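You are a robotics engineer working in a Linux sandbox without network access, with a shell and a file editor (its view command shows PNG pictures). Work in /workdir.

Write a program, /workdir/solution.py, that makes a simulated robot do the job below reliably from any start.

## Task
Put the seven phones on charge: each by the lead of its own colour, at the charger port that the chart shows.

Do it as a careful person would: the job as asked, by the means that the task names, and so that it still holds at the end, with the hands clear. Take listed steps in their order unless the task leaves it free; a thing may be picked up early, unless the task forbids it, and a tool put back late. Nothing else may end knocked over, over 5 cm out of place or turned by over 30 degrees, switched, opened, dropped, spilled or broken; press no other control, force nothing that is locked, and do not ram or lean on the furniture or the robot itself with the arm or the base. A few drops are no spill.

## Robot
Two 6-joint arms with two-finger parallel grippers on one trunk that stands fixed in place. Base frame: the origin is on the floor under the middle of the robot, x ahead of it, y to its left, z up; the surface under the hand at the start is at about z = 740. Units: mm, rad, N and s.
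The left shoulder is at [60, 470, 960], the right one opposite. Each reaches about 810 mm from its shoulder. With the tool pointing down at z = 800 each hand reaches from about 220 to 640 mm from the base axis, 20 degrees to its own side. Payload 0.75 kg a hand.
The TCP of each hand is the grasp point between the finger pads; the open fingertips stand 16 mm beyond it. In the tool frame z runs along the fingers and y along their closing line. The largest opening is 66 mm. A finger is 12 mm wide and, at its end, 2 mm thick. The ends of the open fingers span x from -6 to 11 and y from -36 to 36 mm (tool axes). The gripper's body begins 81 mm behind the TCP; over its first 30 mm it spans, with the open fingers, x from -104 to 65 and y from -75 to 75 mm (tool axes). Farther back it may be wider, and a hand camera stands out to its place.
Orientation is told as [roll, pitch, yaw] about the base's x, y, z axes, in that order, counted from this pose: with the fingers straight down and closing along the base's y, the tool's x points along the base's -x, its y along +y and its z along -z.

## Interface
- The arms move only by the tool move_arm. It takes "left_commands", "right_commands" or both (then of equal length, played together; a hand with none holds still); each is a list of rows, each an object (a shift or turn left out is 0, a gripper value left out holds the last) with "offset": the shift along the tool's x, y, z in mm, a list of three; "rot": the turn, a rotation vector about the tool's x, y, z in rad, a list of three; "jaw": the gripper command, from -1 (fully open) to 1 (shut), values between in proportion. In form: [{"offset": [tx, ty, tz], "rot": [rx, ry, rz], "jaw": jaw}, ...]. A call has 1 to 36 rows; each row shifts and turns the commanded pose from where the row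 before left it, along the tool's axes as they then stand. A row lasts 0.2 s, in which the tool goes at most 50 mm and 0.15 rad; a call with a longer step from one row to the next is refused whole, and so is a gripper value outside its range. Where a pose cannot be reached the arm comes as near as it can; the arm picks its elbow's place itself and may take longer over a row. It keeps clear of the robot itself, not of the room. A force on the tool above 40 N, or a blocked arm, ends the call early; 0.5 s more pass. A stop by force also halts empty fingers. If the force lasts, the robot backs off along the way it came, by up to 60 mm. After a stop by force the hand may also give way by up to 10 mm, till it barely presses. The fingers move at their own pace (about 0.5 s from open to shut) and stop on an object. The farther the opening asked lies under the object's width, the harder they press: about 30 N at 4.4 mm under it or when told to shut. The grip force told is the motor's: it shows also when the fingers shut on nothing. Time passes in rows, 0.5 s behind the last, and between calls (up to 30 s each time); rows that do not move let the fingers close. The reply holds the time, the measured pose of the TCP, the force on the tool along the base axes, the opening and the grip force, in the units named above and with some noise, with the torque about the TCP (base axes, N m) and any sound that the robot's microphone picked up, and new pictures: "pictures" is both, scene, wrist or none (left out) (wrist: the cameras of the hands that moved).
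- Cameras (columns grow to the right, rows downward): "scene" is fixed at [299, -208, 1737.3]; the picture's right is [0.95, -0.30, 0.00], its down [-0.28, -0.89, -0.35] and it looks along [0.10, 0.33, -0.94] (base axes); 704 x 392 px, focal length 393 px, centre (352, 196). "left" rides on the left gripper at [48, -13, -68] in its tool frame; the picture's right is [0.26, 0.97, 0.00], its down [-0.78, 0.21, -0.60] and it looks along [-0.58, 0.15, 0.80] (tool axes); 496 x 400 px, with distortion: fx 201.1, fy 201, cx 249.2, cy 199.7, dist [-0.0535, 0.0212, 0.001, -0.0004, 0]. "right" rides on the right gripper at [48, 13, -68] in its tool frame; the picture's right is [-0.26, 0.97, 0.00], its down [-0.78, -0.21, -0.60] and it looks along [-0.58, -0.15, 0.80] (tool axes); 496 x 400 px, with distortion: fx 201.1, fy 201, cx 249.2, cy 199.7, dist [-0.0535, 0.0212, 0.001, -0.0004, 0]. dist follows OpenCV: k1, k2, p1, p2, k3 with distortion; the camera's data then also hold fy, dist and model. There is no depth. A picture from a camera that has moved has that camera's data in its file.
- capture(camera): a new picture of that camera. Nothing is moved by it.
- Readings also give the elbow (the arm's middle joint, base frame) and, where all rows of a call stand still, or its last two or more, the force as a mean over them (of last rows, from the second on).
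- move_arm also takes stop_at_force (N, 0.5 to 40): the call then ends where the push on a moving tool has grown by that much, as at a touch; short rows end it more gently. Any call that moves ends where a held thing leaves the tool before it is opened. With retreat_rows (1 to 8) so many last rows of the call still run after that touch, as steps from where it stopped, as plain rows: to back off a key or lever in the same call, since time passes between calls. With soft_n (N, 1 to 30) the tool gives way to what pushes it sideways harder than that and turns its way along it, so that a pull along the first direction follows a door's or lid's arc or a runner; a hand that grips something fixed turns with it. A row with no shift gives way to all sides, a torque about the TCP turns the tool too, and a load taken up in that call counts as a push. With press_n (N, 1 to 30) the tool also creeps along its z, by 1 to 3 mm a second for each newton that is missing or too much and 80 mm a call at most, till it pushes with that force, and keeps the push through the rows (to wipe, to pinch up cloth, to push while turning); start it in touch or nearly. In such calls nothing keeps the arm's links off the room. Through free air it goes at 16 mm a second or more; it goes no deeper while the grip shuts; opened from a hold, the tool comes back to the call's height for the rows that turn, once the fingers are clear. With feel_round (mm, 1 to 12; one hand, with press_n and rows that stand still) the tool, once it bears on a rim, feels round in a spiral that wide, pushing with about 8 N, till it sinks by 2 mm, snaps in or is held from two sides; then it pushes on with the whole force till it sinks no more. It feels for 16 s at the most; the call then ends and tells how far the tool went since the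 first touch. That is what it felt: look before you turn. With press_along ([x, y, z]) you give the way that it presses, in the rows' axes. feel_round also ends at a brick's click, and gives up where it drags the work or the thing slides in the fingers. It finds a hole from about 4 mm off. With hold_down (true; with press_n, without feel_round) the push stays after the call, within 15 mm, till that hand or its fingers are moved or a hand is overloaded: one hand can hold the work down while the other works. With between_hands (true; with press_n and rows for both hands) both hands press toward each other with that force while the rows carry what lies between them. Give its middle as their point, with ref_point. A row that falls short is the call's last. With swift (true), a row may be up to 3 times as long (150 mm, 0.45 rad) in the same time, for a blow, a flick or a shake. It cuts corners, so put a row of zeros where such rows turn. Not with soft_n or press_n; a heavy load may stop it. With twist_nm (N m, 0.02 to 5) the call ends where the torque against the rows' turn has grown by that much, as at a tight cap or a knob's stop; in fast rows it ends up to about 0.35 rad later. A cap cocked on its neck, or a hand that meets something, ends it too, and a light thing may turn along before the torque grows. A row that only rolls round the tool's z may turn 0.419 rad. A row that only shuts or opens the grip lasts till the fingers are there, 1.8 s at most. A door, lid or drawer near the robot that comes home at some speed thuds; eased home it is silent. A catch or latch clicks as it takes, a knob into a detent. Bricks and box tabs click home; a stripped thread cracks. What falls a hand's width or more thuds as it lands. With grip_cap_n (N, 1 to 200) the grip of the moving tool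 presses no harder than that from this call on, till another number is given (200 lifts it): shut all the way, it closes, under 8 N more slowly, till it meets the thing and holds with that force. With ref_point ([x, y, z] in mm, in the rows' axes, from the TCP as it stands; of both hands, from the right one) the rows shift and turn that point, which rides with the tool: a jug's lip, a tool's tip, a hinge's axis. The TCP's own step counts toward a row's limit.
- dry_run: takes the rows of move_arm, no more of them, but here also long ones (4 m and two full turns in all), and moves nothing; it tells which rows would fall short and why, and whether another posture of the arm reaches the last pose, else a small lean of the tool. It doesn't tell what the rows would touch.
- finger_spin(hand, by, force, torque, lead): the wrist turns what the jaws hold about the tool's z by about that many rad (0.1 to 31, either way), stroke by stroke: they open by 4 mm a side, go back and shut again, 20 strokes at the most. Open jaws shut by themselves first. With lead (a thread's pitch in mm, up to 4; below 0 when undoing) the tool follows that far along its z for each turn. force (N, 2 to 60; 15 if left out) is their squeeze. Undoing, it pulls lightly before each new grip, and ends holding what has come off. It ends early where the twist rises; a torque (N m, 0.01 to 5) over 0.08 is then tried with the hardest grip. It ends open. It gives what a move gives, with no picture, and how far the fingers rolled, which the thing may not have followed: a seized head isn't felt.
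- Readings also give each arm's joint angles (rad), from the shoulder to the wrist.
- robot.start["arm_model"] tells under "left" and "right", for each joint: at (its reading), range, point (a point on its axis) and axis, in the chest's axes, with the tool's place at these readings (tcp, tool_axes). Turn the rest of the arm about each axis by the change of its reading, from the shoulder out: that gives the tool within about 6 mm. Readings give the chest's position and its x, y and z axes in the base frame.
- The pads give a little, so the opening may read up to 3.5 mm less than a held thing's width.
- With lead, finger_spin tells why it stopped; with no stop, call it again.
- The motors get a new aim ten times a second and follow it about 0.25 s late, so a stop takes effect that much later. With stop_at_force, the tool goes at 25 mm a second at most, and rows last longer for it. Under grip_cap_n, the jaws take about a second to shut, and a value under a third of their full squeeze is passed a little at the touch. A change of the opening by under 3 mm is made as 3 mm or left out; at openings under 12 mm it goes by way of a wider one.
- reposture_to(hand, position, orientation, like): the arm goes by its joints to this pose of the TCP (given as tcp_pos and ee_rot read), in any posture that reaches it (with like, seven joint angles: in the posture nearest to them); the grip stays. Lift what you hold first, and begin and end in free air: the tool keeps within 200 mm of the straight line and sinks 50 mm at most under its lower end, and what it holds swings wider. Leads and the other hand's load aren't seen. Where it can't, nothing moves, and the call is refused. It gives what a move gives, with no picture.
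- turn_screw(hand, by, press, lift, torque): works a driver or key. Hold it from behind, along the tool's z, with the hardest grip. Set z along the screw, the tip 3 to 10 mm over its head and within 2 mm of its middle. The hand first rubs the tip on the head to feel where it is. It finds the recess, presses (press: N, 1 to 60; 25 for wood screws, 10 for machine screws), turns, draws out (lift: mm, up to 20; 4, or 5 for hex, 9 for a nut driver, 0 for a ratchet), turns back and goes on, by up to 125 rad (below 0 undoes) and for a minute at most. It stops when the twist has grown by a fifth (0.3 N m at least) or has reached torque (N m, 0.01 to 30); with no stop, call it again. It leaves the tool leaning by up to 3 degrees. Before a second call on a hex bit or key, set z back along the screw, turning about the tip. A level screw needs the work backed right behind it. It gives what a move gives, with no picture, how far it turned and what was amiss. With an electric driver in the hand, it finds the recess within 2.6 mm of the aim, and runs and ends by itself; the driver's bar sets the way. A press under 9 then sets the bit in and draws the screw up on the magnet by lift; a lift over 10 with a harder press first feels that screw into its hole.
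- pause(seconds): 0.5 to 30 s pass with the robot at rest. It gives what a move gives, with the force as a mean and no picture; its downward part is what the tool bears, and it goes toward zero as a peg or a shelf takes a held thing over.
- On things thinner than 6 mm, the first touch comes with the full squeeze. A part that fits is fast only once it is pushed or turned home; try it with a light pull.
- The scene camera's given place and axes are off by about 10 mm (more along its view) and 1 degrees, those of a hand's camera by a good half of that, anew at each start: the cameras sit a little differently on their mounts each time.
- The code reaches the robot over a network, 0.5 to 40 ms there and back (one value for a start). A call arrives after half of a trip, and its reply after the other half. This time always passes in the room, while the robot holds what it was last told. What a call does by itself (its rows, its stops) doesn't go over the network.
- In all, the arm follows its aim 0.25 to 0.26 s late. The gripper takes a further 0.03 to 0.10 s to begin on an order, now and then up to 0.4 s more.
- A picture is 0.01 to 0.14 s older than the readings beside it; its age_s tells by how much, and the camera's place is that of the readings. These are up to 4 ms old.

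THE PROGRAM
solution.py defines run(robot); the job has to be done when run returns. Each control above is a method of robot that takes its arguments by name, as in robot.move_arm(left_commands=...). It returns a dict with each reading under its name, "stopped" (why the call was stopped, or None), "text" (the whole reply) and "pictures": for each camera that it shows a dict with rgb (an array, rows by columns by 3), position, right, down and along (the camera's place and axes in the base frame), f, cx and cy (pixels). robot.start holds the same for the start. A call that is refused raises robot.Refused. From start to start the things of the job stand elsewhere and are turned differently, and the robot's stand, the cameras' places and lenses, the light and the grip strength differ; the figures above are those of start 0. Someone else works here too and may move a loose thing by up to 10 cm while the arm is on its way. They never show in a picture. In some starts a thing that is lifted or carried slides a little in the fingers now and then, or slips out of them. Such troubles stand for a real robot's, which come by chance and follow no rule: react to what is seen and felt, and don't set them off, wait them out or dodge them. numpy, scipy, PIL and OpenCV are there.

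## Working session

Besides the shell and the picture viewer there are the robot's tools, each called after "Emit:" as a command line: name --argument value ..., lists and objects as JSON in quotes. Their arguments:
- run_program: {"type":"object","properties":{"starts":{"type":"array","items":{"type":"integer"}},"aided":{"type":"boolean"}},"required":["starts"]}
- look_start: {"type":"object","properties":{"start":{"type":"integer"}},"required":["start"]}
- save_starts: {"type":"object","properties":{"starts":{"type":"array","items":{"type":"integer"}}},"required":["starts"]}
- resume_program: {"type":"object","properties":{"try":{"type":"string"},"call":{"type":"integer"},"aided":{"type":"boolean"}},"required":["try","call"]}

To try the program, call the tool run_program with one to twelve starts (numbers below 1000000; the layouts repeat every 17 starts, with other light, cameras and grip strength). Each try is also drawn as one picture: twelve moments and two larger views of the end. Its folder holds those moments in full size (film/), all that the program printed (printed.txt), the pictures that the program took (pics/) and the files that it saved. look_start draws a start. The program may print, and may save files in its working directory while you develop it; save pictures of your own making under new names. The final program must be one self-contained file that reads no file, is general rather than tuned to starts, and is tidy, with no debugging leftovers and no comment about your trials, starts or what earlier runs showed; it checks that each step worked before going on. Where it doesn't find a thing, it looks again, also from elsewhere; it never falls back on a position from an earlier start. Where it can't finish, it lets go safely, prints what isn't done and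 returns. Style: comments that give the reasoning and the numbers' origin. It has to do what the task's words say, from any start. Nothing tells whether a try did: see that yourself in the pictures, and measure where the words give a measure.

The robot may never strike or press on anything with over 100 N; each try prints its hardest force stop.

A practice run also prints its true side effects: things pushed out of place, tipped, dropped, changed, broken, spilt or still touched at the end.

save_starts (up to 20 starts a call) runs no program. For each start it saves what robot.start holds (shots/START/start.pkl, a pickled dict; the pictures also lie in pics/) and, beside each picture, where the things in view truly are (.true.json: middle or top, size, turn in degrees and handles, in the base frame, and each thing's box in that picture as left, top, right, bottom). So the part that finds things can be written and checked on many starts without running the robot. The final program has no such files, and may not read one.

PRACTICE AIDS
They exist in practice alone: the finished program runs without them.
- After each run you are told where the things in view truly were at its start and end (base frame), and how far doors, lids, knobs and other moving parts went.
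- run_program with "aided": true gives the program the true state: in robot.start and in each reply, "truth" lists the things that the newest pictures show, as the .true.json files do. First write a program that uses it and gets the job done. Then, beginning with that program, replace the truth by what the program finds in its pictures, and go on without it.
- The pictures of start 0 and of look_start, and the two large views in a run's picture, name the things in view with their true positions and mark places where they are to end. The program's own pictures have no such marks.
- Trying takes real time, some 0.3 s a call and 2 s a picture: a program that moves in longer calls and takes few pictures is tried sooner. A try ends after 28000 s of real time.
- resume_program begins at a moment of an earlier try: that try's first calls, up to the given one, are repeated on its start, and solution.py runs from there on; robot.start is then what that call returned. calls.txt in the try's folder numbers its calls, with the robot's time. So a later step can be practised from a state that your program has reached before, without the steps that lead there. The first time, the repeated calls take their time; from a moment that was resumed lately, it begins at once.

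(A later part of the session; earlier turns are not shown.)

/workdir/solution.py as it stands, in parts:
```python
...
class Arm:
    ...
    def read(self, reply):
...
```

```bash
cd /workdir && cmp solution.py old/solution_final_049.py && echo same && python3 -c "import ast;ast.parse(open('solution.py').read());print('parses')" && wc -l solution.py && grep -nE "open\(|truth|imread|pickle|np\.load" solution.py | head
```

```text
same
parses
2301 solution.py
```

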